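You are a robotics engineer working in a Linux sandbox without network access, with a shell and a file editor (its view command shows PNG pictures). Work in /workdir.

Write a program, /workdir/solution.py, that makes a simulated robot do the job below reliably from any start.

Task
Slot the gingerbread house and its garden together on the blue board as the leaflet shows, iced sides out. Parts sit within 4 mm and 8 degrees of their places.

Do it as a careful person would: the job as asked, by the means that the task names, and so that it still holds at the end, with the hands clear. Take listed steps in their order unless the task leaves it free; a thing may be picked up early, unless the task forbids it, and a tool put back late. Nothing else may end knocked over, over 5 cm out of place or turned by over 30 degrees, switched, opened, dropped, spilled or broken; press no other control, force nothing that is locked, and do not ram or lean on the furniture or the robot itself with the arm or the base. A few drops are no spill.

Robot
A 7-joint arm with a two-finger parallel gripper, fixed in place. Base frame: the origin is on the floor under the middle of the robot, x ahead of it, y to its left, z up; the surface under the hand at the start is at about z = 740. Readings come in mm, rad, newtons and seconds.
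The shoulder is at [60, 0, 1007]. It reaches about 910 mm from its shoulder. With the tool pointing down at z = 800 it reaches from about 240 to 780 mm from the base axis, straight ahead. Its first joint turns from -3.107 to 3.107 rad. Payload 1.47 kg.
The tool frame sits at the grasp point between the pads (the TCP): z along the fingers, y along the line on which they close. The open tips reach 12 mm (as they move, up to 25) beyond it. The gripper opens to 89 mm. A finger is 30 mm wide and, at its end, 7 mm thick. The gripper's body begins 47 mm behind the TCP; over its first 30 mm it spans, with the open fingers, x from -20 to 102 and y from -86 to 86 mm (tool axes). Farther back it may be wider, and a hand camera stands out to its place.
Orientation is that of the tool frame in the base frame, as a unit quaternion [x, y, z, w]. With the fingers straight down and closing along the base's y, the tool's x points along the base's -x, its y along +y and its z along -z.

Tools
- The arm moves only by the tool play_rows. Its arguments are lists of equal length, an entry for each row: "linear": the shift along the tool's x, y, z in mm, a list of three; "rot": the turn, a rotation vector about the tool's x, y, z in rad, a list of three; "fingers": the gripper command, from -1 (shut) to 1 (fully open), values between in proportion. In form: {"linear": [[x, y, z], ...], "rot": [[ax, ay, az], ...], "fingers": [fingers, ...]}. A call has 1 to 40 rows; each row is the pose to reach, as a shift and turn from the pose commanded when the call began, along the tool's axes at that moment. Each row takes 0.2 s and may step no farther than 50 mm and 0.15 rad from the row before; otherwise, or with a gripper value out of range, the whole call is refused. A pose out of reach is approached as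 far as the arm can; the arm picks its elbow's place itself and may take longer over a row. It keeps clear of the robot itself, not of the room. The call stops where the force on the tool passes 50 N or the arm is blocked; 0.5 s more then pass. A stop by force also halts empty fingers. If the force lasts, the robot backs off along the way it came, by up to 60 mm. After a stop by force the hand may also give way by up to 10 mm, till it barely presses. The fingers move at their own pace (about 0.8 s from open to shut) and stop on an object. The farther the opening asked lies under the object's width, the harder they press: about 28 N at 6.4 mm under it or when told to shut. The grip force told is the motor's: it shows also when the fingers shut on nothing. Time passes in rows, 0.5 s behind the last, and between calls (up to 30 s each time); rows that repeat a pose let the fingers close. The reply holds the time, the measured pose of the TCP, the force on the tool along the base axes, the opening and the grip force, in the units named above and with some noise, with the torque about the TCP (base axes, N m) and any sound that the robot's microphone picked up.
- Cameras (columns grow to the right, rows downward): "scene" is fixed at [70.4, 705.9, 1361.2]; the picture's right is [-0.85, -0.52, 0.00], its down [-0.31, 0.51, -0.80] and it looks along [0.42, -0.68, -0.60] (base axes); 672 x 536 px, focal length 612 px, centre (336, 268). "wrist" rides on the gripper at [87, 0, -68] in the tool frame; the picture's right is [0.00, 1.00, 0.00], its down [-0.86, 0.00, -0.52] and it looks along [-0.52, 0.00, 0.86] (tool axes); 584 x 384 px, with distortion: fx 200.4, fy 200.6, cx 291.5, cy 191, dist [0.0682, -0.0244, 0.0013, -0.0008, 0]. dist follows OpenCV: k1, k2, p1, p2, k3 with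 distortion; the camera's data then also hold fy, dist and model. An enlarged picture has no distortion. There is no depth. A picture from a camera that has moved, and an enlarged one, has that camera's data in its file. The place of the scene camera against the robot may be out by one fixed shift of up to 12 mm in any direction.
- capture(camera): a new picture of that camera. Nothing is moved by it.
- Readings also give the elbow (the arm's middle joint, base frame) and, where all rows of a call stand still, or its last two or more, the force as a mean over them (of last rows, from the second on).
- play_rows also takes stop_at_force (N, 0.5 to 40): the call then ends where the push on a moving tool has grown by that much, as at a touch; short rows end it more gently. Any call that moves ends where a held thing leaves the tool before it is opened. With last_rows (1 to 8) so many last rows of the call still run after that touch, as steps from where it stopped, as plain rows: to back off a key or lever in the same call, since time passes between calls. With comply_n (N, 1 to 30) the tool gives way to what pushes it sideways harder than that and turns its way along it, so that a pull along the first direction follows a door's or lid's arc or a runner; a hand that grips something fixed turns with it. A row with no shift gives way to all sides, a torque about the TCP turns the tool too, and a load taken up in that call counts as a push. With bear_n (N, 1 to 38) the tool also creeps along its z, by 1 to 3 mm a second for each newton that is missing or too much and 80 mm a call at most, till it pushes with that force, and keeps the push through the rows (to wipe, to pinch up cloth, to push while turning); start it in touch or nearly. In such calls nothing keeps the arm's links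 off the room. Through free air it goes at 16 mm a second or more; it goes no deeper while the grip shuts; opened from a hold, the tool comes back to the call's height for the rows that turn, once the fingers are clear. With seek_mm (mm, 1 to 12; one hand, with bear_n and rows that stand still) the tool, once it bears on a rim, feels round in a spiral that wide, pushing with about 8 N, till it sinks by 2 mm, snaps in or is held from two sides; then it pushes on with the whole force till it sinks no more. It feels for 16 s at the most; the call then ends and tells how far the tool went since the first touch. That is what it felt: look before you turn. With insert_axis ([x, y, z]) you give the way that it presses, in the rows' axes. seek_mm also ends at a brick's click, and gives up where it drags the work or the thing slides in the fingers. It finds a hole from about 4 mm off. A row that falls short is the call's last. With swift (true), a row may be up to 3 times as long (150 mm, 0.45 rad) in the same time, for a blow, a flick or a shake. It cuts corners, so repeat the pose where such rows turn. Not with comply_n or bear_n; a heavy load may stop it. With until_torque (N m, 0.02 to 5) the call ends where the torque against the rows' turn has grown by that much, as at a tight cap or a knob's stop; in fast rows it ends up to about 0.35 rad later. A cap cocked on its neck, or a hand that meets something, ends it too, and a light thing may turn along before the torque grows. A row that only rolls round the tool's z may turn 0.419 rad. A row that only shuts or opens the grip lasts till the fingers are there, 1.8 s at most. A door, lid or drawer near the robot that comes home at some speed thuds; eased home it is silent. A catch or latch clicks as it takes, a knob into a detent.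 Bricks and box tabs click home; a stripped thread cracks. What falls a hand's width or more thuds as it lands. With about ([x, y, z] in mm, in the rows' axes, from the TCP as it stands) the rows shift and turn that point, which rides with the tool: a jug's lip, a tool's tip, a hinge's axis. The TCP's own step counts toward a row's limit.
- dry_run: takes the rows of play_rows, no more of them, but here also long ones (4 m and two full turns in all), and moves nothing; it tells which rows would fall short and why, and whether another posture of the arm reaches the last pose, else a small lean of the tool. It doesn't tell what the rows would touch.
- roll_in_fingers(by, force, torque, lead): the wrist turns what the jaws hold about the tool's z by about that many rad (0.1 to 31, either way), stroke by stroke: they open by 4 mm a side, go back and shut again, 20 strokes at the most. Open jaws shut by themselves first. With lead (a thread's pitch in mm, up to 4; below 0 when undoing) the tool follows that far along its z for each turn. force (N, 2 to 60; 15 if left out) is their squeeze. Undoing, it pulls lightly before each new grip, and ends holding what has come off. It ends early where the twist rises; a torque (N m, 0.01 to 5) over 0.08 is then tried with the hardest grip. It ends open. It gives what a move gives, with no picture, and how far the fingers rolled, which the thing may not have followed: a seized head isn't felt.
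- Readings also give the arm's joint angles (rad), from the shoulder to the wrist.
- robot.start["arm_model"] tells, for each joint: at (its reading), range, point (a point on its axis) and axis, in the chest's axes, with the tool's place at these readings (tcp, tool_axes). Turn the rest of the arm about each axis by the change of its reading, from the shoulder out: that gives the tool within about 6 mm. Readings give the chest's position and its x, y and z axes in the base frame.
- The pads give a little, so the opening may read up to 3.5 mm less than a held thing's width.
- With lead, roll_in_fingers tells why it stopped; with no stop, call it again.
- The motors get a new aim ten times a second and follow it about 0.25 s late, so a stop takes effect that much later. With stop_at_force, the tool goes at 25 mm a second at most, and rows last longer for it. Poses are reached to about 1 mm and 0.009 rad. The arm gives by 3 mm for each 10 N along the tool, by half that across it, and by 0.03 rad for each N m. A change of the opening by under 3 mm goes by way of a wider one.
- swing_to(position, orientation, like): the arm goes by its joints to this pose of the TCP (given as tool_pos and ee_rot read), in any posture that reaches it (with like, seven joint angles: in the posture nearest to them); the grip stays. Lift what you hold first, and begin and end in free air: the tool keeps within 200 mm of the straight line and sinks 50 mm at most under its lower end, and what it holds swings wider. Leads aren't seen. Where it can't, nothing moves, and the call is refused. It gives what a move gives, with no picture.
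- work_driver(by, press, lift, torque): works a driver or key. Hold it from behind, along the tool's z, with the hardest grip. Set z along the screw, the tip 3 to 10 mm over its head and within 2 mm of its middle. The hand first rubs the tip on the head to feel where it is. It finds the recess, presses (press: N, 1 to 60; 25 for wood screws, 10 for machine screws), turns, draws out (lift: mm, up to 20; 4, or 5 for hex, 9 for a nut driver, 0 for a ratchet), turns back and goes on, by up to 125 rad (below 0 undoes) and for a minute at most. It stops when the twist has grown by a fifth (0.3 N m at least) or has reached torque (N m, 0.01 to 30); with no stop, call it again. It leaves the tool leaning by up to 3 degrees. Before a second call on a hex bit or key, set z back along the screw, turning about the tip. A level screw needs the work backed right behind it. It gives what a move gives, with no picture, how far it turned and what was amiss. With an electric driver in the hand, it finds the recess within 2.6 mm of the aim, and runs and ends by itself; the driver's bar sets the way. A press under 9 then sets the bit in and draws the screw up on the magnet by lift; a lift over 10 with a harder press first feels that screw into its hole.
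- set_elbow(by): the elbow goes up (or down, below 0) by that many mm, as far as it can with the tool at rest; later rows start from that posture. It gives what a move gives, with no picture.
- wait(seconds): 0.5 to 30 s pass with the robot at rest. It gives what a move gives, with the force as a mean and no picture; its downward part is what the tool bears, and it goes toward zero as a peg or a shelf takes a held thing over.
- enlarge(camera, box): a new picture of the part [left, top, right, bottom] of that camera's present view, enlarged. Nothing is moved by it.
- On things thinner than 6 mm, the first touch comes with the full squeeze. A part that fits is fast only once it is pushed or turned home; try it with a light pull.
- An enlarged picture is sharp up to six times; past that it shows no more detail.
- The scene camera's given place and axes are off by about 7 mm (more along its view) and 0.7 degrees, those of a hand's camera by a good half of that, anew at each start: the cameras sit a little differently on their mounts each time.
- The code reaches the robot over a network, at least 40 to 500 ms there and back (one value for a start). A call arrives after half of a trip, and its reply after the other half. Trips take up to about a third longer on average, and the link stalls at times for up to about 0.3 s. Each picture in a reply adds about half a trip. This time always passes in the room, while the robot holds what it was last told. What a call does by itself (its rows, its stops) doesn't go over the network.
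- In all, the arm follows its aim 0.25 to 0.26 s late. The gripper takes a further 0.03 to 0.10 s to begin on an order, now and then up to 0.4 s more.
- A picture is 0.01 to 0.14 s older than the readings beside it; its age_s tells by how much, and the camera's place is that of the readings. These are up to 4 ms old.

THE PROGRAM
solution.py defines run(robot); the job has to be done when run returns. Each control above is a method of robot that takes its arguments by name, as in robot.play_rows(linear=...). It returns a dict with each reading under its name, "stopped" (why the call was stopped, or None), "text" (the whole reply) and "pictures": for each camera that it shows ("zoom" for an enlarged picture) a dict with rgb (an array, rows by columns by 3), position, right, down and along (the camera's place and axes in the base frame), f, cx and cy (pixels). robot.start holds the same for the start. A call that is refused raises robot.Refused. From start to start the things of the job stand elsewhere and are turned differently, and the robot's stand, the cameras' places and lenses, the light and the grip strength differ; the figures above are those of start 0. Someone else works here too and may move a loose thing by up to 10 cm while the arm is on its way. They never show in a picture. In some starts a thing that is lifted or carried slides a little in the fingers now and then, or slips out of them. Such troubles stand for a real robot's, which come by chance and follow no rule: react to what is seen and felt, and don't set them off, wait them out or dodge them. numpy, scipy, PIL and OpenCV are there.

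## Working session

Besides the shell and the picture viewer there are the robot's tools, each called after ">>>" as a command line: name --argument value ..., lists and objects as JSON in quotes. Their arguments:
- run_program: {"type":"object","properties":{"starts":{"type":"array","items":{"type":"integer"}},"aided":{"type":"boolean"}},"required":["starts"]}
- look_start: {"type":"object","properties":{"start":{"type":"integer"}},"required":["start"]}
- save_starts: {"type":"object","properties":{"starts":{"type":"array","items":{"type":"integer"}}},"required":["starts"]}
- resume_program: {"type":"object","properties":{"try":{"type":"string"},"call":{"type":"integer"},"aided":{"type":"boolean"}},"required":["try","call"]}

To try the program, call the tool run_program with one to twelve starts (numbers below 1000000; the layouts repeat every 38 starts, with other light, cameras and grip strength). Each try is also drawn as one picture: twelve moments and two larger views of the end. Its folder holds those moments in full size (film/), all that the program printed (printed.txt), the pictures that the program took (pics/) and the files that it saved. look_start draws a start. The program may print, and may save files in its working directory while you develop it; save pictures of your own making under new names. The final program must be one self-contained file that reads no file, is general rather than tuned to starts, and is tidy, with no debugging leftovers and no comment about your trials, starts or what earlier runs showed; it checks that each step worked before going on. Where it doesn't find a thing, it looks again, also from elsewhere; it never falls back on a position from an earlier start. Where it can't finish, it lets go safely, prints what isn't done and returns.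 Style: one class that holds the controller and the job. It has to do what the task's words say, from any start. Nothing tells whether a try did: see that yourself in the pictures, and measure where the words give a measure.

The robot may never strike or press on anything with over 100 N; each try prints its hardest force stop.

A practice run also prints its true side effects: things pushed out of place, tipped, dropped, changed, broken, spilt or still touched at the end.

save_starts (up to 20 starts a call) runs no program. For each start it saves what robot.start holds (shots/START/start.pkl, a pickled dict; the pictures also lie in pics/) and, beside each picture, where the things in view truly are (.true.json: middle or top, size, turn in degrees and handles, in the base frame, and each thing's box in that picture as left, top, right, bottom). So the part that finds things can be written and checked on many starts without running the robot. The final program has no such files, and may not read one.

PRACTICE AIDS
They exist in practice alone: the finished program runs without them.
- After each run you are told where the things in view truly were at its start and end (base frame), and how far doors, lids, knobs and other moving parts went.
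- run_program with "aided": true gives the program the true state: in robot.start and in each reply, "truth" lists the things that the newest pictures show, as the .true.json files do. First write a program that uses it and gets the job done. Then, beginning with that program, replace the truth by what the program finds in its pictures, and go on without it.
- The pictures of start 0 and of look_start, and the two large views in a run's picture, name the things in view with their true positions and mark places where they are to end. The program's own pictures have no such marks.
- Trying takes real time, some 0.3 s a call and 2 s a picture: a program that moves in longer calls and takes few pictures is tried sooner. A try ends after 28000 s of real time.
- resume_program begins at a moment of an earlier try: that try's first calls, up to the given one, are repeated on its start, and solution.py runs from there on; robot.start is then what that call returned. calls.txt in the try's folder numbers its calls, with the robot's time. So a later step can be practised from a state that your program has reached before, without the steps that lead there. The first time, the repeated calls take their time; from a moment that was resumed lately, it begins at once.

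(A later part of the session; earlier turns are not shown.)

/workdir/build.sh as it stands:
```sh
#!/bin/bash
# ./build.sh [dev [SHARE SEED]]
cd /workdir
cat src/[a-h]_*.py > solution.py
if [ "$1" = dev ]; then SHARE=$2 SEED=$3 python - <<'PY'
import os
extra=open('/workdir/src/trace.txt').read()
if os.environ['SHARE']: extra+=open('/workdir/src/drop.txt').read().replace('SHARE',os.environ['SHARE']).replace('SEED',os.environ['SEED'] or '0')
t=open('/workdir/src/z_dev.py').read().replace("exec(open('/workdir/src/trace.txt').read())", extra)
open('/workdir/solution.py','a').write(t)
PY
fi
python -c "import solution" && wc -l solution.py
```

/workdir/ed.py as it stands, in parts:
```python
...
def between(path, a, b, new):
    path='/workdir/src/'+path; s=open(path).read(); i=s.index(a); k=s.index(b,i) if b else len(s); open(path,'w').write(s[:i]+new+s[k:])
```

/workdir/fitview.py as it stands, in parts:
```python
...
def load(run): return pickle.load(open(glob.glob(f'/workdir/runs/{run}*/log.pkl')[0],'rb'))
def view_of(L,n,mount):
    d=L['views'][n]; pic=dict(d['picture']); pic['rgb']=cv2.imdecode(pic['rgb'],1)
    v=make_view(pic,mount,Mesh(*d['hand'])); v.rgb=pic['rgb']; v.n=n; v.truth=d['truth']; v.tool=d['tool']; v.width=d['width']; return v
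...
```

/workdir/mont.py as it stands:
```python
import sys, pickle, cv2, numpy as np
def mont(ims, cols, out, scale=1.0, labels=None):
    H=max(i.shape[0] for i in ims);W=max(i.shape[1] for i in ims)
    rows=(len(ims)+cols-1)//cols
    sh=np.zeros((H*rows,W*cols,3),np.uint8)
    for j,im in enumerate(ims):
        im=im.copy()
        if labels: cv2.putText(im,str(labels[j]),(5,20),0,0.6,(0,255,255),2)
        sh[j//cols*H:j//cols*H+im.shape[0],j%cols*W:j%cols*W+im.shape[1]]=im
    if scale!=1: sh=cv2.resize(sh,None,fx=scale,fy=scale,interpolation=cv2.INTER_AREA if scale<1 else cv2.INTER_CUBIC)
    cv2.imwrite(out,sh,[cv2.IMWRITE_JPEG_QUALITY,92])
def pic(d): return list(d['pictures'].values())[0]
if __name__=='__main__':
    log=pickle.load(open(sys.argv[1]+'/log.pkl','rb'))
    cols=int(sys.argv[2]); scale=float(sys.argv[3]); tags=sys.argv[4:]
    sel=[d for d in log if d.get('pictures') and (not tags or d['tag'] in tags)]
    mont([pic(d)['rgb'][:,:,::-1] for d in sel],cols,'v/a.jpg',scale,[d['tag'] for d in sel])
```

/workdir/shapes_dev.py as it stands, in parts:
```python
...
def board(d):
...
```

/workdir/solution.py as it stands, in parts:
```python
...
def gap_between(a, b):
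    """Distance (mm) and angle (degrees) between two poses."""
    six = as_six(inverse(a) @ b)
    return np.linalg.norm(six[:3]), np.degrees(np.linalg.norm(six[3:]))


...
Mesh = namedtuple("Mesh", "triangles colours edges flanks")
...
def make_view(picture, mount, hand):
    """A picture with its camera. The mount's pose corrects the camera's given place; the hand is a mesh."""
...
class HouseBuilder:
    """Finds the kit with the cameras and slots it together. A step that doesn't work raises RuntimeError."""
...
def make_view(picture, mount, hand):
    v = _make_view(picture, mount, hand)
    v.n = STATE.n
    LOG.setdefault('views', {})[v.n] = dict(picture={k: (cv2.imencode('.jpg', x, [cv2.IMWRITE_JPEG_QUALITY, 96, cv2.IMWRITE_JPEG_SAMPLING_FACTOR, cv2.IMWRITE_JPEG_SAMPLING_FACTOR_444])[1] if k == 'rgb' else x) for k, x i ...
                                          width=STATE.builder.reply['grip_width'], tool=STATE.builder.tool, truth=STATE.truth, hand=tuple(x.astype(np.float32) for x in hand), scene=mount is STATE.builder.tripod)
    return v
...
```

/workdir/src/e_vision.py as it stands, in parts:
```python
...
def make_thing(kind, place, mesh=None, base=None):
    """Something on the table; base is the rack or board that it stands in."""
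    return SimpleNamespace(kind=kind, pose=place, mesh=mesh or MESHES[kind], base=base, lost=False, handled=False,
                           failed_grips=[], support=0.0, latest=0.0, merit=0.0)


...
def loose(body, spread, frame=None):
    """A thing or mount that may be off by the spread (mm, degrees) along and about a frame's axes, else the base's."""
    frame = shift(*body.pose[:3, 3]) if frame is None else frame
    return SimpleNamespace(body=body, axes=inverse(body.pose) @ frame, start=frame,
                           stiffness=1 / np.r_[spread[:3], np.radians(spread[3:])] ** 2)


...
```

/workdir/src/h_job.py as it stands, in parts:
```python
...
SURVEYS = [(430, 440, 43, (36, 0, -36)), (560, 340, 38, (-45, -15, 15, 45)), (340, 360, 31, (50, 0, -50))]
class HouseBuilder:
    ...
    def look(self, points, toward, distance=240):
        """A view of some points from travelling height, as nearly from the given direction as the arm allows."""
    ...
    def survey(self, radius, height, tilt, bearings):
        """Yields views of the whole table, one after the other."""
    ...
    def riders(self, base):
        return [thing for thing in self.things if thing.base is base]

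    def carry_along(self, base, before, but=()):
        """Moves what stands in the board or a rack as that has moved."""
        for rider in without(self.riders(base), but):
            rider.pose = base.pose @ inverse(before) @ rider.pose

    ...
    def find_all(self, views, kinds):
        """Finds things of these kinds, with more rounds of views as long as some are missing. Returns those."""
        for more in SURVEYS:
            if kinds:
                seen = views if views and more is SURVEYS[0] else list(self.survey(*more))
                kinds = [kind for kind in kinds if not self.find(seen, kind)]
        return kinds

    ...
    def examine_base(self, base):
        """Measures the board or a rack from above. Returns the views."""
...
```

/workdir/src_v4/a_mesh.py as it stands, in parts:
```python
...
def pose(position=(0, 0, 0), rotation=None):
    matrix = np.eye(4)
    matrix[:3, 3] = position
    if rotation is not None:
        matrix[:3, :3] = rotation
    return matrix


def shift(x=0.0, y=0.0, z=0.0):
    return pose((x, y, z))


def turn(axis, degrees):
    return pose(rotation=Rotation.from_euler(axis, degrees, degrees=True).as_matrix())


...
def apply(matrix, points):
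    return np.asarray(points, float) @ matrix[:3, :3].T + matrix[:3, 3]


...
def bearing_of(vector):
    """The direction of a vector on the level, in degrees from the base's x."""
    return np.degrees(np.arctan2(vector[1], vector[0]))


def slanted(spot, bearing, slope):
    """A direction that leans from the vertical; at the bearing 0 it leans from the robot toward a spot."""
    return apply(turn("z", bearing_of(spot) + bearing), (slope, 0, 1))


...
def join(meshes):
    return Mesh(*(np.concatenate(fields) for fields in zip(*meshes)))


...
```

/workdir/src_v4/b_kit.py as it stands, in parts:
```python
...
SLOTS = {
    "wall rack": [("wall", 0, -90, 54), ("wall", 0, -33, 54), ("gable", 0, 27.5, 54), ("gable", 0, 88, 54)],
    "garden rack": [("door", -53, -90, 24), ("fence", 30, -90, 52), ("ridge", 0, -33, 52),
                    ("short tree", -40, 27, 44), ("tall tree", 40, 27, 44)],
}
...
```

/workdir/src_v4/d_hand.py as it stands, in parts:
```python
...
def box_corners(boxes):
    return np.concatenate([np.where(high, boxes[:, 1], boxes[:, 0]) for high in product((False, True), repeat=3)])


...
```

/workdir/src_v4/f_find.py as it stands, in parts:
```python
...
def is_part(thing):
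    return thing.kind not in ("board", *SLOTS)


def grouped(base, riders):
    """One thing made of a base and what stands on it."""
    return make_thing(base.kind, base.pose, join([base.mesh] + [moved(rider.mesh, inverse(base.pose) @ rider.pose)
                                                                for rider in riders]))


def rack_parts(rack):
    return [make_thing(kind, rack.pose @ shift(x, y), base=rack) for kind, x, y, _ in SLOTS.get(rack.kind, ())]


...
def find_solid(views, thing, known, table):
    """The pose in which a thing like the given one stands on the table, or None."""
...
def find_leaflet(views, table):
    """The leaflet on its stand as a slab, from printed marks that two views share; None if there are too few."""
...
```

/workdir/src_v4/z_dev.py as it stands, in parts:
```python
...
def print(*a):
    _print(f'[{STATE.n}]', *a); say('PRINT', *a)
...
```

```bash
cd /workdir; sed -n 401,800p src/h_job.py
```

```text
    @staticmethod
    def expect(thing, support):
        """Makes sure that the latest view bore a thing out."""
        thing.lost = thing.latest < support
        if thing.lost:
            raise RuntimeError(f"the {thing.kind} isn't where it was")

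    # ------------------------------------------------------------ knowing where things are

    def note_ground(self, thing):
        self.ground = np.r_[self.ground, apply(thing.pose, thing.mesh.edges[:, 0])[:, :2]]

    def locate(self, views, thing):
        """Looks for a thing on the table, and moves it there with what stands in it. Tells whether it was found."""
        riders = self.riders(thing)
        known = without(self.things, [thing, *riders])
        found = (find_lollipop(views, known, self.table) if thing.kind == "lollipop"
                 else find_solid(views, grouped(thing, riders), known, self.table))
        if found is None:
            return False
        before, thing.pose, thing.base = thing.pose, found, None
        self.carry_along(thing, before)
        self.note_ground(thing)
        return True

    def find(self, views, kind):
        """Adds one more thing of a kind, if it shows in the views."""
        thing = make_thing(kind, np.eye(4))
        known, self.things = self.things, [*self.things, thing, *rack_parts(thing)]
        if not self.locate(views, thing):
            self.things = known
        return self.things is not known

    def find_all(self, views, kinds):
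        """Finds things of these kinds, with more rounds of views as long as some are missing. Returns those."""
        for more in SURVEYS:
            if kinds:
                seen = views if views and more is SURVEYS[0] else list(self.survey(*more))
                kinds = [kind for kind in kinds if not self.find(seen, kind)]
        return kinds

    def calibrate(self, views, side_views):
        """Finds where the cameras really sit, from views of the board from several sides."""
        corners = apply(self.board.pose, box_corners(np.array([[(-110, -80, 0), (110, 80, 0)]])))
        for bearing, slope in ((-90, 0.6), (0, 0.6), (90, 0.6), (180, 0.05)):
            views = views + [self.look(corners, slanted(self.board.pose[:3, 3], bearing, slope), 300)]
        bases = [thing for thing in self.things if not is_part(thing)]
        wholes = [grouped(base, self.riders(base)) for base in bases]
        for whole in wholes:
            whole.pose = shift(*whole.pose[:3, 3]) @ turn("z", bearing_of(whole.pose[:, 0]))
        free = [loose(self.mount, (4, 4, 8, 0.6, 0.6, 0.6))]
        free += [loose(whole, (20, 20, 20, 0.1, 0.1, 3)) for whole in wholes]
        fit(views, free, [thing for thing in self.things if thing.kind == "leaflet"], 16)
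        if wholes[0].support < 0.6:
            raise RuntimeError("the board didn't show as it should")
        self.table = wholes[0].pose[2, 3] - 12
        for base, whole in zip(bases, wholes):
            whole.pose[2, 3] = self.table + (12 if base is self.board else 10)
            before, base.pose = base.pose, whole.pose
            self.carry_along(base, before)
        for chosen, doubt in ((wholes[:1], 40), (wholes, 8)):
            free = [loose(self.tripod, (10, 10, 12, 0.7, 0.7, 0.7))] + [loose(whole, [0.01] * 6) for whole in chosen]
            fit(side_views, free, wholes, doubt)
        self.tripod.trusted = wholes[0].support > 0.7

    def get_bearings(self):
        views, side_views = [], []
        self.things, self.tripod.trusted = [], True
        for view in self.survey(*SURVEYS[0]):
            views.append(view)
            side_views += self.side_views()
        self.things += filter(None, [find_leaflet(views, self.table)])
        missing = self.find_all(views, ["board", "wall rack", "garden rack"])
        if missing:
            raise RuntimeError(f"the {' and the '.join(missing)} can't be found")
        self.board = next(thing for thing in self.things if thing.kind == "board")
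        self.calibrate(views, side_views)
        self.find_all(views, ["roof", "roof", "lollipop", "lollipop"])

    def examine_base(self, base):
        """Measures the board or a rack from above. Returns the views."""
        views, riders = [self.look(extent(base, 35), UP, 300)], self.riders(base)
        whole = grouped(base, riders)
        fit(views, [loose(whole, (10, 10, 0.3, 0.05, 0.05, 5))], without(self.things, [base, *riders]), 12)
        before, base.pose, base.latest = base.pose, whole.pose, whole.latest
        self.carry_along(base, before)
        return views

    def examine(self, thing):
        """Measures a part from close by: from two sides, unless it stands untouched in a rack. Returns the views."""
        homeward = np.r_[unit(self.model.points[1, :2] - thing.pose[:2, 3]), 0]
        if thing.kind == "lollipop":
            toward, along = UP, thing.pose[:3, 2]
        else:
            face = (thing.pose @ plate_frame(thing.kind))[:3, 1]
            toward = along = UP + face * np.sign(face @ (UP + 0.25 * homeward))
        across = unit(np.cross(along + 0.1 * homeward, UP))
        racked = thing.base and thing.base is not self.board and not (thing.lost or thing.handled)
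        points = extent(thing, 35 if thing.base or thing.lost else 15)
        views = [self.look(points, unit(toward) + aside * across) for aside in ((0,) if racked else (-0.45, 0.45))]
        spread = ANYHOW if thing.kind == "lollipop" else STANDING if racked else LET_GO
        self.measure(views, thing.base, [loose(thing, spread)], 6)
        if thing.kind == "lollipop" and not thing.base:
            rolled = fit_lollipop(views, thing.pose[:3, 3], without(self.things, [thing]), self.table)
            if rolled.support > thing.support:
                thing.pose, thing.support, thing.latest = rolled.pose, rolled.support, rolled.latest
        return views

    def search(self, views, thing):
        """Looks from all sides at the spots where some views suggest a part. Tells whether it was found there."""
        known, size = without(self.things, [thing]), np.ptp(bounds(thing.mesh), axis=0).max()
        for spot in likely_spots(views, thing, known, self.table):
            points = spot + box_corners(np.array([[(-1, -1, -0.3), (1, 1, 0.3)]])) * (25 + size / 2)
            close = [self.look(points, slanted(spot, bearing, 0.7)) for bearing in (135, 45, -45, -135)]
            found = (fit_lollipop(close, spot, known, self.table) if thing.kind == "lollipop"
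                     else fit_plate(close, thing, spot, known, self.table))
            if found.support > 0.55:
                thing.pose, thing.base = found.pose, None
                self.note_ground(thing)
                return True
        return False

    def track_down(self, thing):
        """Finds a lost thing again: where it was, else anywhere on the table."""
        views = self.examine(thing) if is_part(thing) else self.examine_base(thing)
        found = thing.latest > 0.65
        for more in SURVEYS:
            if found:
                break
            latest = list(self.survey(*more))
            views += latest
            if is_part(thing):
                found = self.search(views, thing)
            elif self.locate(latest, thing):
                self.examine_base(thing)
                found = thing.latest > 0.65
        if not found:
            raise RuntimeError(f"the {thing.kind} can't be found")
        thing.lost = False

    def check_icing(self, view, thing):
        """Turns the pose of a part round if its iced side isn't the one supposed."""
        if HANDLING[thing.kind].symmetry == 360:
            share, area = icing_share(view, thing, self.things)
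            if area > 300 and (share > 0.012) != (thing.pose[:3, 1] @ (camera(view) - thing.pose)[:3, 3] < 0):
                thing.pose = thing.pose @ turn("z", 180)

    def inspect(self, thing):
        """Measures a part that is to be taken. Returns the views."""
        if thing.lost:
            self.track_down(thing)
        views = self.examine(thing)
        if thing.base:
            thing.base.lost = thing.latest < 0.6
        self.expect(thing, 0.6 if thing.base else 0.45)
        self.check_icing(views[0], thing)
        return views

    # ------------------------------------------------------------ handling

    def pick(self, thing, views, plan):
        thing.handled = True
        self.swing(plan.pick.top, plan.pick.joints)
        self.set_fingers(plan.grasp.opening)
        self.come_down(plan.pick.hover)
        views = views + [self.picture(extent(thing, 15))]
        self.measure(views, None, [loose(thing, STANDING)], 3)
        if thing.base:
            thing.base.lost = thing.latest < 0.45
        self.expect(thing, 0.45)
        grasp = grasps(thing, rescue=True)[plan.index]
        thing.failed_grips.append(grasp.grip)       # until the part is lifted
        contact = self.tool @ inverse(views[-1].tool) @ grasp.tool
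        hover, close = (shift(*grasp.lift * share) @ contact @ grasp.back for share in (1, 0.1))
        self.follow([hover, close, contact], (10, 5, 2), stop_at_force=5)
        if gap_between(self.aim, contact)[0] > 2.5:
            self.withdraw(self.aim @ grasp.back, hover)
            raise RuntimeError(f"the fingers met something on the way to the {thing.kind}")
        self.set_fingers(max(grasp.width - GENTLE, NARROWEST_GENTLE) if thing.kind == "door" else 0.0)
        if self.reply["gripper_force"] < 1.5 or not grasp.width / 2 < self.reply["grip_width"] < grasp.width + 3:
            self.set_fingers(grasp.opening)
            self.withdraw(self.aim @ grasp.back, hover)
            raise RuntimeError(f"the fingers didn't shut on the {thing.kind}")
        self.source = SimpleNamespace(base=thing.base, goal=grasp.tool @ grasp.grip, put=plan.pick, grasp=grasp,
                                      width=self.reply["grip_width"])
        self.held, self.grip, self.target, thing.base = thing, grasp.grip, plan, None
        self.withdraw(shift(*grasp.lift) @ contact)
        thing.failed_grips.pop()

    def shove(self, thing, plan):
        """Pushes a part along with the shut fingers, until it meets something at the most."""
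        self.swing(plan.top, plan.joints)
        self.set_fingers(0.0)
        self.come_down(plan.hover)
        self.follow([plan.start, shift(*plan.way) @ plan.start], 4, stop_at_force=4)
        thing.pose, thing.lost = shift(*(self.tool - plan.start)[:2, 3]) @ thing.pose, True
        self.withdraw(shift(*3 * UP - 5 * unit(plan.way)) @ self.aim)

    def let_go(self, plan, place, *way_out):
        self.held.pose, self.held.base = place, plan.base
        self.held = self.grip = None
        self.set_fingers(plan.grasp.release)
        self.withdraw(*(stop @ plan.grasp.back for stop in (self.aim, *way_out)))

    def lay_down(self, plan):
        """Lowers the held part at a plan's goal until it touches, and lets it go."""
        contact = plan.goal @ inverse(self.grip)
        up = uphill(contact)
        self.swing(plan.put.top, plan.put.joints)
        self.come_down(shift(*60 * up) @ contact)
        self.follow([shift(*15 * up) @ contact, contact], (5, 2), stop_at_force=3)
        self.held.lost = True
        self.let_go(plan, plan.goal, shift(*60 * up) @ contact)

    def mates(self, kind):
        """The placed parts that a kind of part slots into, with their places."""
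        return [(thing, STEPS[step][1]) for step, thing in self.placed.items() if thing.kind == HANDLING[kind].mate]

    def line_up(self, base, seat):
        """Measures the held part, which may have slid, against a seat in the board or a rack.

        Returns the part's goal and the pose to command for it.
        """
        thing, mates = self.held, self.mates(self.held.kind) if base is self.board else []
        thing.pose = self.tool @ self.grip
        points = np.r_[extent(thing, 8), extent(make_thing(thing.kind, base.pose @ seat), 45)]
        view = self.picture(points)
        views = self.side_views(points) + [view]
        thing.pose = view.tool @ self.grip
        downward = -uphill(view.tool)
        slid = (self.grip - self.source.grasp.grip)[:3, 3] @ view.tool[:3, :3].T @ downward
        slide_fit(views, thing, self.things, downward, np.arange(-2 * round(slid / 2) - 2, 36 - slid, 2), 1)
        spread = ((2, 0.5, 2, 2, 8, 2) if base is not self.board
                  else (1, 0.3, 1, 1, 1, 1) if thing.kind in ("roof", "lollipop") else (1, 0.3, 1, 0.3, 1, 0.3))
        self.measure(views, base, [loose(thing, spread, view.tool)] + [loose(mate, SEATED) for mate, _ in mates], 5)
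        self.grip = inverse(view.tool) @ thing.pose
        self.expect(base, 0.65 if base is self.board else 0.4)
        if thing.support < 0.3:
            raise RuntimeError(f"the {thing.kind} doesn't show in the fingers as it should")
        goal = base.pose @ seat
        drifts = [mate_drift(mate, base.pose @ place, goal) for mate, place in mates]
        if thing.kind != "door" and drifts:
            goal = shift(*np.mean(drifts, axis=0)) @ goal
        return goal, self.tool @ inverse(view.tool) @ goal @ inverse(self.grip)

    def slot_in(self, plan):
        """Takes the held part to a plan's goal in the board or a rack, and lets it go once it is in."""
        thing, handling, base = self.held, HANDLING[self.held.kind], plan.base
        seat, home = inverse(base.pose) @ plan.goal, handling.home if base is self.board else 7
        self.swing(plan.put.top, plan.put.joints)
        goal, contact = self.line_up(base, seat)
        self.come_down(shift(*entry_offsets(thing.kind, goal)[-1]) @ contact)
        for aside in FEELING:
            goal, contact = self.line_up(base, seat)
            axis, contact = goal[:3, 2], shift(*goal[:3, :2] @ aside) @ contact
            entry, hover = (shift(*offset) @ contact for offset in entry_offsets(thing.kind, goal))
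            slid = max(0, axis @ (contact[:3, 3] - (goal @ inverse(self.source.grasp.grip))[:3, 3]))
            way = [hover, entry] + [shift(*axis * depth) @ contact for depth in (handling.entry - 5, 5, -1 - slid)]
            self.follow(way, (5, 3, 2, 5, 1.5), stop_at_force=handling.push)
            way_out = [stop for stop in (entry, hover) if (stop - self.tool)[:3, 3] @ axis > 0]
            if (self.tool - contact)[:3, 3] @ axis > home:
                contact = self.line_up(base, seat)[1]
            if (self.tool - contact)[:3, 3] @ axis <= home:
                return self.let_go(plan, goal, *way_out)
            self.glide(way_out, 8)
        raise RuntimeError(f"the {thing.kind} wouldn't go in")

    def put_back(self):
        """Returns the held part to where it was taken from."""
        self.withdraw()
        if self.source.base and self.source.base is not self.board:
            try:
                return self.slot_in(self.source)
            except RuntimeError as trouble:
                print("Putting it back:", trouble)
                self.withdraw()
        if self.held:
            self.lay_down(self.source)

    # ------------------------------------------------------------ the steps

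    def fetch(self, step):
        """Picks up a part for a step, by way of the table and a rack if need be. Returns the plan for it."""
        kind, place = STEPS[step]
        if sum(thing.kind == kind for thing in self.things) < sum(each == kind for each, _ in STEPS[:step + 1]):
            self.find_all([], [kind])
        spare = [thing for thing in without(self.things, self.placed.values()) if thing.kind == kind]
        for thing in sorted(spare, key=lambda thing: not thing.handled):
            for _ in range(4):
                views = self.inspect(thing)
                plan = self.plan_move(thing, place)
                if plan is None:
                    if thing.base or not (plan := self.plan_shove(thing)):
                        break
                    self.shove(thing, plan)
                    continue
                self.pick(thing, views, plan)
                if plan.base is self.board:
                    return plan
                if plan.base:
                    self.slot_in(plan)
                else:
                    self.lay_down(plan)
        raise RuntimeError(f"no {kind} can be reached")

    def sits(self, step, thing):
        """Looks whether a part sits in the place of a step; when in doubt, from a second side too."""
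        views = []
        for aside in (0, 1):
            place = self.board.pose @ STEPS[step][1]
            outward = {"roof": 0.3 * place[:3, 2], "lollipop": -self.board.pose[:3, 1]}.get(thing.kind, -place[:3, 1])
            points = np.r_[extent(make_thing(thing.kind, place), 10), extent(self.board, 0)]
            view = self.look(points, UP + 0.8 * outward + 0.5 * aside * unit(np.cross(outward, UP)), 280)
            views += self.side_views(points) + [view]
            thing.pose = turned_like(thing.kind, place, thing.pose)
            slide_fit(views, thing, self.things, place[:3, 2], np.arange(0, HANDLING[thing.kind].entry + 4, 3), 2.5)
            mates = [loose(mate, SEATED) for mate, _ in self.mates(thing.kind)]
            self.measure(views, self.board, [loose(thing, LET_GO)] + mates, 5)
            self.expect(self.board, 0.65)
            if thing.support > 0.55:
                self.check_icing(view, thing)
            distance, angle = misfit(thing, self.board.pose @ STEPS[step][1])
            if thing.support > 0.55 and distance < 3.5 + aside / 2 and angle < 7 + aside:
                return True
        thing.lost = thing.support < 0.55
        return False

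    def do_step(self, step):
        kind = STEPS[step][0]
        for thing in without(self.riders(self.board), self.placed.values()):
            if thing.kind == kind and self.sits(step, thing):
                break
        else:
            plan, thing = self.fetch(step), self.held
            self.slot_in(plan)
            if not self.sits(step, thing):
                raise RuntimeError(f"the {kind} doesn't sit in its place")
        self.placed[step] = thing

    def review(self):
        """Looks at the whole from two sides, and takes the parts that no longer sit off the list of placed ones."""
        points = np.r_[extent(self.board, 0), extent(self.board, -40) + 140 * UP]
        views = [self.look(points, UP + 0.7 * side * self.board.pose[:3, :2].sum(axis=1), 300) for side in (1, -1)]
        self.measure(views, self.board, [loose(thing, LET_GO) for thing in self.placed.values()], 4)
        self.expect(self.board, 0.65)
        doubtful = [step for step, thing in self.placed.items()
                    if thing.support < 0.55 or misfit(thing, self.board.pose @ STEPS[step][1])[0] > 3.5]
        for step in doubtful:
            if not self.sits(step, self.placed[step]):
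                del self.placed[step]

    def clear_hand(self):
        if self.held:
            self.put_back()
        self.withdraw()

    def persist(self, name, action, *arguments):
        """Does something; as long as it goes wrong, sets things right and tries again. Tells whether it worked."""
        for _ in range(TRIES):
            try:
                self.clear_hand()
                for thing in self.things:
                    if thing.lost:
                        self.track_down(thing)
                action(*arguments)
                return True
            except (RuntimeError, ValueError, IndexError, cv2.error, self.robot.Refused) as trouble:
                print(f"{name}: {trouble}")
        return False

    def missing(self):
        return [step for step in range(len(STEPS)) if step not in self.placed]

    def build(self):
        going = self.persist("Looking round", self.get_bearings)
        for _ in range(3):
            if going and self.missing():
                going = (all(self.persist(f"Part {step + 1}", self.do_step, step) for step in self.missing())
                         and self.persist("Looking it over", self.review))
        if self.missing():
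            for thing in self.things:
                thing.lost = False
            self.persist("Letting go", self.clear_hand)
            print("Not in place:", ", ".join(STEPS[step][0] for step in self.missing()))
        else:
            print("The house and its garden stand.")


def run(robot):
    HouseBuilder(robot).build()
```

```bash
cd /workdir; cat devlib.py | head -40; cat fitview.py | head -60; cat src/z_dev.py | head -100
```

```text
import glob, pickle, time, sys
exec(''.join(open(f).read() for f in sorted(glob.glob('/workdir/src/[a-f]_*.py'))))
from mont import mont
np.set_printoptions(precision=2, suppress=True, linewidth=200)
CAM = pose([86.6, 0, -68.4], np.array([[0, 1, 0], [-0.8553, 0, -0.518], [-0.518, 0, 0.8553]]).T)
def load_views(run, mount):
    out = {}; log = pickle.load(open(f'/workdir/runs/{run}/log.pkl', 'rb'))
    for d in log:
        if 'zoom' in d['pictures']:
            v = make_view(d['pictures']['zoom'], mount, moved(hand_mesh(d['width'] or 89), pose(d['p'], d['R']))); v.rgb = d['pictures']['zoom']['rgb']; v.truth = d.get('truth'); out[d['tag']] = v
    return out
def draw(v, things, s=2, others=()):
    im = cv2.resize(v.rgb[:, :, ::-1], None, fx=s, fy=s, interpolation=cv2.INTER_CUBIC)
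    scene = join(world_mesh(list(things) + list(others)) + [v.hand])
    for t in things:
        l = outline(v, moved(t.mesh, t.pose), scene)
        for p, c in zip(l.pixels, l.change):
            cv2.circle(im, tuple(((p + .5) * s - .5).round().astype(int)), 1, (0, 255, 255) if c.any() else (255, 0, 255), -1)
    return im
def show(T): return f'{T[:3,3]} yaw {heading(T):.2f} tilt {np.degrees(np.arccos(min(1,T[2,2]))):.1f}'
# usage: fitview.py run n [n...]  draws the fitted outlines on the views of the fits at calls n
import sys; from devlib import *
def load(run): return pickle.load(open(glob.glob(f'/workdir/runs/{run}*/log.pkl')[0],'rb'))
def view_of(L,n,mount):
    d=L['views'][n]; pic=dict(d['picture']); pic['rgb']=cv2.imdecode(pic['rgb'],1)
    v=make_view(pic,mount,Mesh(*d['hand'])); v.rgb=pic['rgb']; v.n=n; v.truth=d['truth']; v.tool=d['tool']; v.width=d['width']; return v
if __name__=='__main__':
    L=load(sys.argv[1]); ims=[]; labs=[]; s=float(sys.argv[2])
    for a in sys.argv[3:]:
        n=int(a.rstrip('r')); F=[f for f in L['fits'] if n in f['views']][:1+(n<25)]
        if a.endswith('r') or not F:
            v=view_of(L,n,SimpleNamespace(pose=np.eye(4))); ims.append(cv2.resize(v.rgb[:,:,::-1],None,fx=s,fy=s,interpolation=cv2.INTER_CUBIC)); labs.append(a); continue
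        f=F[-1]; v=view_of(L,n,SimpleNamespace(pose=f['mounts'][f['views'].index(n)] if 'mounts' in f else f['mount']))
        ims.append(draw(v,[make_thing(k,p) for k,_,p in f['free'] if k!='mount'],s,[make_thing(k,p) for k,p in f['others']])); labs.append(a)
    mont(ims,min(len(ims),2 if s>1.1 else 3),'v/a.jpg',1,labs)


# ================================================================ dev only
import pickle, time, traceback, functools
np.set_printoptions(precision=2, suppress=True, linewidth=200)
LOG = dict(calls=[], fits=[])
NAMES = {'house board': 'board', 'gingerbread side wall': 'wall', 'gingerbread gable': 'gable', 'gingerbread roof panel': 'roof',
         'striped lollipop': 'lollipop', 'chimney ridge': 'ridge', 'biscuit door': 'door', 'gingerbread fence': 'fence',
         'short tree half': 'short tree', 'tall tree half': 'tall tree'}
STATE = SimpleNamespace(time=0.0, n=0, truth=None, rgb=None, builder=None, depth=0)
TRACE = None
_print = print
def say(*a):
    _print(f'[{STATE.n:3d} {STATE.time:5.0f}s]' + ' ' * STATE.depth, *a, flush=True, file=TRACE)
def print(*a):
    _print(f'[{STATE.n}]', *a); say('PRINT', *a)
class Spy:
    def __init__(self, robot):
        self.r, self.start, self.Refused = robot, robot.start, robot.Refused
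    def __getattr__(self, name):
        def call(**kw):
            try:
                reply = getattr(self.r, name)(**kw)
            except self.Refused as e:
                say('    REFUSED', name, e, kw if name == 'swing_to' else '', STATE.builder.joints); raise
            STATE.n += 1; STATE.time = reply.get('time', STATE.time)
            if reply.get('truth'): STATE.truth = reply['truth']
            LOG['calls'].append(dict(n=STATE.n, name=name, kw=kw, reply={k: v for k, v in reply.items() if k != 'pictures'}))
            if reply.get('stopped'): say('   ', name, 'STOPPED:', reply['stopped'], '|', reply['tool_pos'], reply['ft_force'], reply['grip_width'])
            for line in reply['text'].split('\n'):
                if any(w in line.lower() for w in ('sound', 'heard', 'thud', 'click', 'microphone', 'slid', 'slip')): say('    TEXT', line[:200])
            return reply
        return call
def truth_gap(t):
    if not hasattr(t, 'kind'): return ''
    if not STATE.truth or not is_part(t): return f'at {t.pose[:3, 3].round()}'
    c = apply(t.pose, (t.mesh.edges.min(axis=(0, 1)) + t.mesh.edges.max(axis=(0, 1))) / 2)
    T = [np.array(x['centre']) - c for x in STATE.truth if NAMES.get(x['name']) == t.kind]
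    return f'truth-fit {min(T, key=np.linalg.norm).round(1)}' if T else ''
def six(T):
    s = as_six(T); return f'{s[:3]} {np.degrees(s[3:])}'
_make_view = make_view
def make_view(picture, mount, hand):
    v = _make_view(picture, mount, hand)
    v.n = STATE.n
    LOG.setdefault('views', {})[v.n] = dict(picture={k: (cv2.imencode('.jpg', x, [cv2.IMWRITE_JPEG_QUALITY, 96, cv2.IMWRITE_JPEG_SAMPLING_FACTOR, cv2.IMWRITE_JPEG_SAMPLING_FACTOR_444])[1] if k == 'rgb' else x) for k, x in picture.items()},
                                          width=STATE.builder.reply['grip_width'], tool=STATE.builder.tool, truth=STATE.truth, hand=tuple(x.astype(np.float32) for x in hand), scene=mount is STATE.builder.tripod)
    return v
_fit = fit
def fit(views, free, others, doubt):
    before = [p.body.pose.copy() for p in free]
    _fit(views, free, others, doubt)
    if sys._getframe(1).f_code.co_name in ('find_solid', 'fit_lollipop', 'slide_fit', 'fit_plate'): return
    LOG['fits'].append(dict(n=STATE.n, views=[v.n for v in views], mount=views[-1].mount.pose.copy(), mounts=[v.mount.pose.copy() for v in views],
        free=[(getattr(p.body, 'kind', 'mount'), b, p.body.pose.copy()) for p, b in zip(free, before)],
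        others=[(t.kind, t.pose.copy()) for t in others if t.kind != 'leaflet' and all(t is not p.body for p in free)]))
    for p, b in zip(free, before):
        t = p.body
        say('    fit', getattr(t, 'kind', 'mount'), 'moved', six(inverse(b) @ t.pose), 'sup %.2f/%.2f' % (getattr(t, 'support', 0), getattr(t, 'latest', 0)), truth_gap(t))
import sys
def traced(name, after=None):
    f = getattr(HouseBuilder, name)
    @functools.wraps(f)
    def g(self, *a, **k):
        label = ' '.join(str(getattr(x, 'kind', x)) for x in a if hasattr(x, 'kind') or isinstance(x, (int, str)))
        say(name, label); STATE.depth += 1
        try:
            out = f(self, *a, **k)
        except Exception as e:
            say('!!', name, repr(e)); raise
        finally:
            STATE.depth -= 1
        if after: after(self, out, *a)
        return out
    setattr(HouseBuilder, name, g)
exec(open('/workdir/src/trace.txt').read())
def run(robot):
    global TRACE
    t0 = time.process_time(); TRACE = open('trace.txt', 'w')
    try:
        builder = HouseBuilder.__new__(HouseBuilder); STATE.builder = builder
        builder.__init__(Spy(robot))
        builder.build()
    except Exception:
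        traceback.print_exc(file=sys.stdout)
    say('cpu', time.process_time() - t0)
    pickle.dump(LOG, open('log.pkl', 'wb'))
```

```bash
cd /workdir; cat > t32.py <<'E'
from fitview import *
import devlib
L=load(sys.argv[1]); mount=SimpleNamespace(pose=np.eye(4)); V=[view_of(L,n,mount) for n in sorted(L['views']) if n<13 and not L['views'][n]['scene']]
_fit=fit
def fit(v,free,o,d):
    _fit(v,free,o,d); t=free[0].body; print('   ',t.kind,t.pose[:3,3],round(bearing_of(t.pose[:,0])),'%.2f %.0f'%(t.support,t.merit))
devlib.fit=fit
known=[]
for kind in ('board','wall rack','garden rack'):
    t=make_thing(kind,np.eye(4)); g=grouped(t,rack_parts(t)); t.pose=find_solid(V,g,known,740); known+=[t,*rack_parts(t)]
E
python t32.py 033_start47; head -30 runs/033_start47/trace.txt
```

```text
    board [372.85 -59.36 755.82] 4 0.85 145
    board [375.38 -58.92 754.94] -175 0.31 -41
    wall rack [ 557.36 -328.28  754.55] -99 0.41 -19
    wall rack [ 557.53 -327.61  755.59] 81 0.37 -58
    wall rack [513.51 158.67 747.99] -92 0.49 23
    wall rack [511.54 158.77 749.2 ] 89 0.51 18
    wall rack [ 557.41 -328.24  754.61] -99 0.41 -19
    wall rack [ 557.57 -327.64  755.59] 81 0.37 -58
    wall rack [513.78 158.61 748.15] -92 0.50 16
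    wall rack [511.5  158.78 749.22] 89 0.51 17
    garden rack [ 558.45 -327.97  754.84] -99 0.68 135
    garden rack [ 558.47 -327.93  754.86] -99 0.69 136
[  0     0s] get_bearings 
[ 12    10s]  locate board
[ 12    10s]    found (array([372.89, -59.3 , 755.98]), np.float64(4.4))
[ 12    10s]  locate wall rack
[ 12    10s]    found (array([512.06, 158.76, 749.22]), np.float64(88.6))
[ 12    10s]  locate garden rack
[ 12    10s]    found (array([ 558.42, -327.88,  754.86]), np.float64(-99.5))
[ 12    10s]  calibrate 
[ 24    32s]       fit mount moved [-1.6  -3.05 -0.14] [-0.09 -0.35  0.59] sup 0.00/0.00 
[ 24    32s]       fit board moved [ 3.31  4.98 -3.18] [-0.01  0.03 -0.28] sup 0.99/0.97 at [376. -54. 753.]
[ 24    32s]       fit wall rack moved [ 4.96 -1.68  1.89] [-0.02  0.04 -1.01] sup 0.64/0.27 at [514. 164. 751.]
[ 24    32s]       fit garden rack moved [-2.41 -0.45 -3.5 ] [-0.02  0.03 -0.29] sup 0.93/0.96 at [ 558. -325.  751.]
[ 24    32s]       fit mount moved [-0.72 -0.07  1.58] [-0.88  0.   -0.55] sup 0.00/0.00 
[ 24    32s]       fit board moved [-0.  0.  0.] [-0. -0. -0.] sup 1.00/1.00 at [376. -54. 753.]
[ 24    32s]       fit mount moved [-6.45  0.87 -1.82] [ 0.03  0.31 -0.03] sup 0.00/0.00 
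[ 24    32s]       fit board moved [ 0.  0. -0.] [-0.  0. -0.] sup 1.00/1.00 at [376. -54. 753.]
[ 24    32s]       fit wall rack moved [-0.  0.  0.] [-0. -0.  0.] sup 0.65/0.64 at [514. 164. 751.]
[ 24    32s]       fit garden rack moved [ 0. -0. -0.] [-0. -0.  0.] sup 0.97/0.97 at [ 558. -325.  751.]
[ 24    32s]  locate roof
[ 24    32s]    found (array([435.3 , 430.95, 742.66]), np.float64(-56.3))
[ 24    32s]  locate roof
[ 24    32s]    found (array([ 454.52, -542.67,  740.95]), np.float64(88.6))
[ 24    32s]  locate lollipop
[ 24    32s]    found (array([530.57, -94.5 , 752.64]), np.float64(-51.7))
[ 24    32s]  locate lollipop
[ 24    32s]    found (array([ 701.79, -343.73,  752.28]), np.float64(-45.8))
[ 24    32s] do_step 0
[ 24    32s]  inspect wall
[ 24    32s]   examine wall
[ 27    45s]        fit wall rack moved [-0.69 -0.43  0.01] [0.   0.   0.08] sup 0.62/0.62 at [514. 163. 751.]
```

```bash
cd /workdir; cp -r src src_v5; cat > e1.py <<'E'
from ed import *
between('h_job.py', '    def calibrate(self, views, side_views):', '    def examine_base(self, base):', '''    def require(self, views, kinds):
        if missing := self.find_all(views, kinds):
            raise RuntimeError(f"the {' and the '.join(missing)} can't be found")

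    def calibrate(self, views):
        """Finds where the hand's camera really sits, and with that the board, the known racks and the table."""
        bases = [thing for thing in self.things if not is_part(thing)]
        wholes = [grouped(base, self.riders(base)) for base in bases]
        for whole in wholes:
            whole.pose = shift(*whole.pose[:3, 3]) @ turn("z", bearing_of(whole.pose[:, 0]))
        free = [loose(self.mount, (4, 4, 8, 0.6, 0.6, 0.6), np.eye(4))]
        free += [loose(whole, (20, 20, 20, 0.1, 0.1, 3)) for whole in wholes]
        fit(views, free, [thing for thing in self.things if thing.kind == "leaflet"], 16)
        if wholes[0].support < 0.6:
            raise RuntimeError("the board didn't show as it should")
        self.table = wholes[0].pose[2, 3] - 12
        for base, whole in zip(bases, wholes):
            before, base.pose = base.pose, whole.pose
            base.pose[2, 3] = self.table + (12 if base is self.board else 10)
            self.carry_along(base, before)

    def calibrate_tripod(self, views):
        """Finds where the room's camera really stands, from the board and the racks."""
        wholes = [grouped(base, self.riders(base)) for base in self.things if not is_part(base)]
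        for chosen, doubt in ((wholes[:1], 40), (wholes, 8)):
            free = [loose(self.tripod, (10, 10, 12, 0.7, 0.7, 0.7))] + [loose(whole, [0.01] * 6) for whole in chosen]
            fit(views, free, wholes, doubt)
        self.tripod.trusted = wholes[0].support > 0.7

    def get_bearings(self):
        views, side_views = [], []
        self.things, self.tripod.trusted = [], True
        for view in self.survey(*SURVEYS[0]):
            views.append(view)
            side_views += self.side_views()
        self.things += filter(None, [find_leaflet(views, self.table)])
        self.require(views, ["board"])
        self.board = self.things[-1]
        corners = apply(self.board.pose, box_corners(np.array([[(-110, -80, 0), (110, 80, 0)]])))
        close = [self.look(corners, slanted(self.board.pose[:3, 3], bearing, slope), 300)
                 for bearing, slope in ((-90, 0.6), (0, 0.6), (90, 0.6), (180, 0.05))]
        self.calibrate(views + close)
        self.require(views, list(SLOTS))
        self.calibrate(views + close)
        self.calibrate_tripod(side_views)
        self.find_all(views, ["roof", "roof", "lollipop", "lollipop"])

''')
E
cat ed.py; python e1.py; grep -n "def loose" -A6 src/e_vision.py; grep -n "is_part" src/*.py; cat src/trace.txt
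```

```text
def sub(path, old, new, count=1):
    path='/workdir/src/'+path; s=open(path).read(); assert s.count(old)>=1, (path, old); open(path,'w').write(s.replace(old,new,count))
def between(path, a, b, new):
    path='/workdir/src/'+path; s=open(path).read(); i=s.index(a); k=s.index(b,i) if b else len(s); open(path,'w').write(s[:i]+new+s[k:])
208:def loose(body, spread, frame=None):
209-    """A thing or mount that may be off by the spread (mm, degrees) along and about a frame's axes, else the base's."""
210-    frame = shift(*body.pose[:3, 3]) if frame is None else frame
211-    return SimpleNamespace(body=body, axes=inverse(body.pose) @ frame, start=frame,
212-                           stiffness=1 / np.r_[spread[:3], np.radians(spread[3:])] ** 2)
213-
214-
src/f_find.py:10:def is_part(thing):
src/f_find.py:26:    meshes = world_mesh(thing for thing in known if is_part(thing) or thing.mesh.colours[0] in colours)
src/f_find.py:60:        red = (colour_map(view) == RED) & ~shadow_map(view, world_mesh(filter(is_part, known)))
src/h_job.py:228:        others = cKDTree(self.obstacles(thing, is_part))
src/h_job.py:448:        bases = [thing for thing in self.things if not is_part(thing)]
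src/h_job.py:465:        wholes = [grouped(base, self.riders(base)) for base in self.things if not is_part(base)]
src/h_job.py:534:        views = self.examine(thing) if is_part(thing) else self.examine_base(thing)
src/h_job.py:541:            if is_part(thing):
src/z_dev.py:36:    if not STATE.truth or not is_part(t): return f'at {t.pose[:3, 3].round()}'
for name in ('get_bearings', 'calibrate', 'do_step', 'inspect', 'examine', 'examine_base', 'track_down', 'pick', 'lay_down', 'slot_in', 'line_up', 'let_go', 'put_back', 'review'): traced(name)
traced('locate', lambda s, out, views, t: say('  found', out and (t.pose[:3, 3], round(bearing_of(t.pose[:, 0]), 1))))
traced('plan_move', lambda s, p, *a: say('  plan', describe(p)))
traced('search', lambda s, out, views, t: say('  found', out, t.pose[:3, 3], 'normal', (t.pose @ plate_frame(t.kind))[:3, 1], truth_gap(t)))
traced('sits', lambda s, out, step, thing: say('  misfit', out, np.round(misfit(thing, s.board.pose @ STEPS[step][1]), 2)))
_follow = HouseBuilder.follow
def follow(self, poses, step=30.0, **options):
    ok = _follow(self, poses, step, **options)
    if options or len(poses) == 2 and np.allclose(poses[0], poses[1]) and self.opening < 30:
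        say('    follow', options, ok, 'err', (self.tool - poses[-1])[:3, 3], 'F', self.reply['ft_force'], 'w', self.reply['grip_width'], self.reply['gripper_force'])
    return ok
HouseBuilder.follow = follow
_slide_fit = slide_fit
def slide_fit(views, thing, others, direction, distances, doubt):
    before = thing.pose
    _slide_fit(views, thing, others, direction, distances, doubt)
    say('    slide %.1f' % ((thing.pose - before)[:3, 3] @ direction), truth_gap(thing))

def describe(p):
    return p and f"{p.cost:.1f} to {p.base.kind if p.base else p.goal[:2, 3].round()} w {p.grasp.width} open {p.grasp.opening:.0f} back {p.grasp.back[2, 3]} at {inverse(p.grasp.grip)[:3, 3].round()} lean {lean(p.pick.hover):.0f} {lean(p.put.hover):.0f}"
_icing_share = icing_share
def icing_share(view, thing, others):
    share, area = _icing_share(view, thing, others)
    say('    icing', thing.kind, '%.3f %.0f' % (share, area), 'expected', thing.pose[:3, 1] @ (camera(view) - thing.pose)[:3, 3] < 0)
    return share, area
_fit_plate = fit_plate
def fit_plate(views, thing, spot, known, table):
    t = _fit_plate(views, thing, spot, known, table)
    LOG.setdefault('searches', []).append(dict(views=[v.n for v in views], mount=views[0].mount.pose.copy(), kind=thing.kind, spot=spot, table=table, pose=t.pose,
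        known=[(k.kind, k.pose.copy()) for k in known if k.kind != 'leaflet']))
    say('    fit_plate', spot, 'sup %.2f merit %.0f' % (t.support, t.merit), truth_gap(t))
    return t
_plan_move = HouseBuilder.plan_move
def plan_move(self, thing, place):
    if True:
        LOG.setdefault('plans', []).append(dict(n=STATE.n, things=[(t.kind, t.pose.copy(), tuple(t.mesh) if t.kind == 'leaflet' else None, t is thing) for t in self.things],
            place=place, ground=list(self.ground), table=self.table, model=vars(self.model)))
    return _plan_move(self, thing, place)
HouseBuilder.plan_move = plan_move
traced('plan_shove', lambda s, p, *a: say('  plan shove', p and (p.way, p.start[:3, 3], lean(p.start))))
traced('shove')
```

```bash
cd /workdir; ./build.sh; cat > t33.py <<'E'
# replays get_bearings on the logged views
import sys, glob, pickle, time
from solution import *
import solution
np.set_printoptions(precision=2, suppress=True, linewidth=200)
for run in sys.argv[1:]:
    L=pickle.load(open(glob.glob(f'/workdir/runs/{run}*/log.pkl')[0],'rb'))
    b=HouseBuilder.__new__(HouseBuilder)
    b.mount, b.tripod = SimpleNamespace(pose=np.eye(4)), SimpleNamespace(pose=np.eye(4), trusted=True)
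    b.table=740.0; b.board=None; b.things=[]; b.ground=np.array([(450.0,0)])
    def view(n, mount):
        d=L['views'][n]; pic=dict(d['picture']); pic['rgb']=cv2.imdecode(pic['rgb'],1)
        return make_view(pic,mount,Mesh(*d['hand']))
    W=iter([n for n in sorted(L['views']) if not L['views'][n]['scene']][:7]); S=iter([n for n in sorted(L['views']) if L['views'][n]['scene']][:3])
    b.survey=lambda *a: (view(next(W),b.mount) for _ in range(3))
    b.look=lambda *a: view(next(W),b.mount)
    b.side_views=lambda: [view(next(S),b.tripod)]
    sup=[]
    _find=solution.find_solid; _fit=solution.fit
    def fit2(v,free,o,d):
        _fit(v,free,o,d)
        if sys._getframe(1).f_code.co_name=='calibrate': sup.append([round(p.body.support,2) for p in free[1:]])
        if sys._getframe(1).f_code.co_name=='find_solid': trials.append(round(free[0].body.support,2))
    def find2(*a):
        trials.clear(); r=_find(*a); found.append(sorted(trials)[::-1][:2]); return r
    trials=[]; found=[]
    solution.fit=fit2; solution.find_solid=find2
    t0=time.process_time()
    try: b.get_bearings()
    except Exception as e: print('EXC', repr(e))
    solution.fit=_fit; solution.find_solid=_find
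    old=[f for f in L['fits'] if f['free'][0][0]=='mount'][0]
    d=[np.round(gap_between(p, next(t.pose for t in b.things if t.kind==k)),1).tolist() for k,_,p in old['free'][1:] if any(t.kind==k for t in b.things)]
    print(run, 'found',[[float(x) for x in f] for f in found], 'sup',[[float(x) for x in s] for s in sup][-1:], d, 'mount', np.round(gap_between(old['free'][0][2], b.mount.pose),2), len(b.things), b.tripod.trusted, '%.0fs'%(time.process_time()-t0), flush=True)
E
R=$(ls runs | grep -E '^03[0-3]_'); echo $R | wc -w
(python t33.py $(echo $R | tr ' ' '\n' | awk 'NR%2') > f1.txt 2>&1 &  python t33.py $(echo $R | tr ' ' '\n' | awk 'NR%2==0') > f2.txt 2>&1; wait); cat f1.txt f2.txt
```

```text
1942 solution.py
28
030_start20 found [[0.9, 0.41], [0.84, 0.67], [0.91], [0.93, 0.92], [0.87, 0.86]] sup [[0.98, 0.84, 0.92]] [[0.0, 0.0], [0.1, 0.0], [0.6, 0.0]] mount [0.1  0.01] 17 True 28s
030_start22 found [[0.88, 0.36], [0.85, 0.58], [0.9], [0.85, 0.85], [0.83, 0.82]] sup [[0.97, 0.83, 0.88]] [[0.0, 0.0], [0.3, 0.0], [0.5, 0.0]] mount [0.09 0.01] 17 True 30s
031_start24 found [[0.96, 0.47], [0.87, 0.59], [0.91, 0.39], [0.88, 0.87], [0.92, 0.92]] sup [[0.97, 0.88, 0.91]] [[0.0, 0.0], [0.3, 0.0], [0.1, 0.0]] mount [0.07 0.01] 17 True 27s
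031_start26 found [[0.98, 0.41], [0.9, 0.6], [0.9, 0.48], [0.91, 0.91], [0.9, 0.9]] sup [[0.99, 0.88, 0.91]] [[0.0, 0.0], [0.3, 0.0], [0.1, 0.0]] mount [0.08 0.  ] 17 True 27s
031_start28 found [[0.75, 0.29], [0.9, 0.63], [0.88], [0.9, 0.9], [0.92, 0.9]] sup [[0.99, 0.89, 0.89]] [[0.0, 0.0], [0.5, 0.0], [0.6, 0.0]] mount [0.1  0.01] 17 True 29s
032_start30 found [[0.83, 0.38], [0.88, 0.59], [0.87, 0.39], [0.86, 0.84], [0.85, 0.84]] sup [[0.98, 0.88, 0.86]] [[0.0, 0.0], [0.1, 0.0], [0.1, 0.1]] mount [0.14 0.02] 17 True 31s
032_start32 found [[0.86, 0.39], [0.84, 0.64], [0.87, 0.44], [0.87, 0.85], [0.86, 0.86]] sup [[0.98, 0.85, 0.87]] [[0.0, 0.0], [0.4, 0.0], [1.1, 0.0]] mount [0.04 0.  ] 17 True 31s
032_start34 found [[0.71, 0.33], [0.88, 0.62], [0.94], [0.93, 0.9], [0.95, 0.94]] sup [[0.98, 0.87, 0.93]] [[0.0, 0.0], [0.2, 0.0], [0.5, 0.0]] mount [0.1 0. ] 17 True 32s
032_start36 found [[0.97, 0.37], [0.83, 0.62], [0.91], [0.94, 0.93], [0.93, 0.91]] sup [[0.98, 0.85, 0.91]] [[0.0, 0.0], [0.1, 0.0], [0.4, 0.0]] mount [0.16 0.02] 17 True 25s
033_start39 found [[0.88, 0.38], [0.85, 0.63], [0.89], [0.9, 0.87], [0.85, 0.84]] sup [[0.97, 0.85, 0.9]] [[0.0, 0.0], [0.4, 0.0], [0.4, 0.0]] mount [0.07 0.01] 17 True 22s
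033_start46 found [[0.96, 0.42], [0.87, 0.65], [0.94], [0.9, 0.88], [0.87, 0.86]] sup [[0.99, 0.89, 0.95]] [[0.0, 0.0], [0.8, 0.0], [1.6, 0.0]] mount [0.04 0.  ] 17 True 26s
033_start50 found [[0.95, 0.41], [0.89, 0.63], [0.91], [0.92, 0.91], [0.9, 0.9]] sup [[0.98, 0.88, 0.91]] [[0.0, 0.0], [0.6, 0.0], [0.1, 0.0]] mount [0.15 0.01] 17 True 27s
033_start67 found [[0.97], [0.94, 0.65], [0.93], [0.88, 0.87], [0.82, 0.8]] sup [[0.99, 0.94, 0.93]] [[0.0, 0.0], [0.5, 0.0], [0.3, 0.0]] mount [0.07 0.  ] 17 True 24s
033_start70 found [[0.97, 0.42], [0.87, 0.67], [0.89, 0.5], [0.88, 0.88], [0.88, 0.87]] sup [[0.98, 0.88, 0.9]] [[0.0, 0.0], [0.2, 0.0], [0.3, 0.0]] mount [0.12 0.  ] 17 True 27s
030_start21 found [[0.9, 0.38], [0.87, 0.68], [0.92], [0.9, 0.88], [0.9, 0.9]] sup [[0.98, 0.83, 0.9]] [[0.0, 0.0], [0.2, 0.0], [0.1, 0.1]] mount [0.06 0.01] 17 True 29s
030_start23 found [[0.98, 0.43], [0.84, 0.65], [0.91, 0.35], [0.91, 0.88], [0.91, 0.89]] sup [[0.98, 0.86, 0.91]] [[0.0, 0.0], [0.4, 0.0], [0.5, 0.0]] mount [0.06 0.01] 17 True 28s
031_start25 found [[0.97, 0.38], [0.82, 0.64], [0.91, 0.33], [0.88, 0.88], [0.87, 0.84]] sup [[0.98, 0.83, 0.92]] [[0.0, 0.0], [0.5, 0.1], [0.2, 0.0]] mount [0.07 0.01] 17 True 30s
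031_start27 found [[0.86, 0.33], [0.85, 0.59], [0.92], [0.91, 0.9], [0.89, 0.89]] sup [[0.97, 0.84, 0.92]] [[0.0, 0.0], [0.6, 0.0], [0.6, 0.1]] mount [0.04 0.01] 17 True 30s
031_start29 found [[0.97], [0.95, 0.6], [0.92], [0.84, 0.82], [0.89, 0.88]] sup [[0.98, 0.95, 0.92]] [[0.0, 0.0], [0.3, 0.0], [0.3, 0.0]] mount [0.1  0.01] 17 True 28s
032_start31 found [[0.98, 0.44], [0.85, 0.69], [0.92, 0.48], [0.92, 0.9], [0.91, 0.91]] sup [[0.95, 0.85, 0.91]] [[0.0, 0.0], [0.5, 0.0], [0.3, 0.0]] mount [0.06 0.01] 17 True 28s
032_start33 found [[0.95, 0.4], [0.83, 0.7], [0.88, 0.43], [0.94, 0.93], [0.91, 0.91]] sup [[0.98, 0.85, 0.9]] [[0.0, 0.0], [0.5, 0.0], [0.2, 0.0]] mount [0.19 0.02] 17 True 33s
032_start35 found [[0.78, 0.34], [0.87, 0.62], [0.94], [0.93, 0.92], [0.9, 0.86]] sup [[0.99, 0.89, 0.93]] [[0.0, 0.0], [0.5, 0.1], [0.4, 0.0]] mount [0.13 0.01] 17 True 30s
032_start37 found [[0.74, 0.33], [0.89, 0.64], [0.91, 0.46], [0.87, 0.85], [0.91, 0.89]] sup [[0.98, 0.89, 0.9]] [[0.0, 0.0], [0.2, 0.0], [0.5, 0.1]] mount [0.05 0.01] 17 True 29s
033_start43 found [[0.97, 0.41], [0.85, 0.64], [0.88], [0.86, 0.85], [0.88, 0.88]] sup [[0.98, 0.86, 0.89]] [[0.0, 0.0], [0.8, 0.0], [0.1, 0.1]] mount [0.16 0.01] 17 True 19s
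033_start47 found [[0.85, 0.31], [0.86, 0.65], [0.91], [0.96, 0.94], [0.9, 0.87]] sup [[0.99, 0.86, 0.91]] [[0.0, 0.0], [2.6, 179.8], [0.6, 0.0]] mount [0.11 0.01] 17 True 22s
033_start54 found [[0.96, 0.41], [0.83, 0.66], [0.94], [0.89, 0.88], [0.91, 0.9]] sup [[0.98, 0.81, 0.93]] [[0.0, 0.0], [0.7, 0.0], [0.2, 0.0]] mount [0.09 0.01] 17 True 32s
033_start68 found [[0.81, 0.34], [0.9, 0.68], [0.9, 0.39], [0.89, 0.89], [0.91, 0.9]] sup [[0.99, 0.91, 0.89]] [[0.0, 0.0], [0.4, 0.1], [0.3, 0.0]] mount [0.15 0.02] 17 True 21s
033_start75 found [[0.97, 0.4], [0.85, 0.62], [0.87, 0.47], [0.87, 0.85], [0.9, 0.89]] sup [[0.97, 0.84, 0.88]] [[0.0, 0.0], [0.2, 0.0], [0.4, 0.1]] mount [0.07 0.01] 17 True 27s
```

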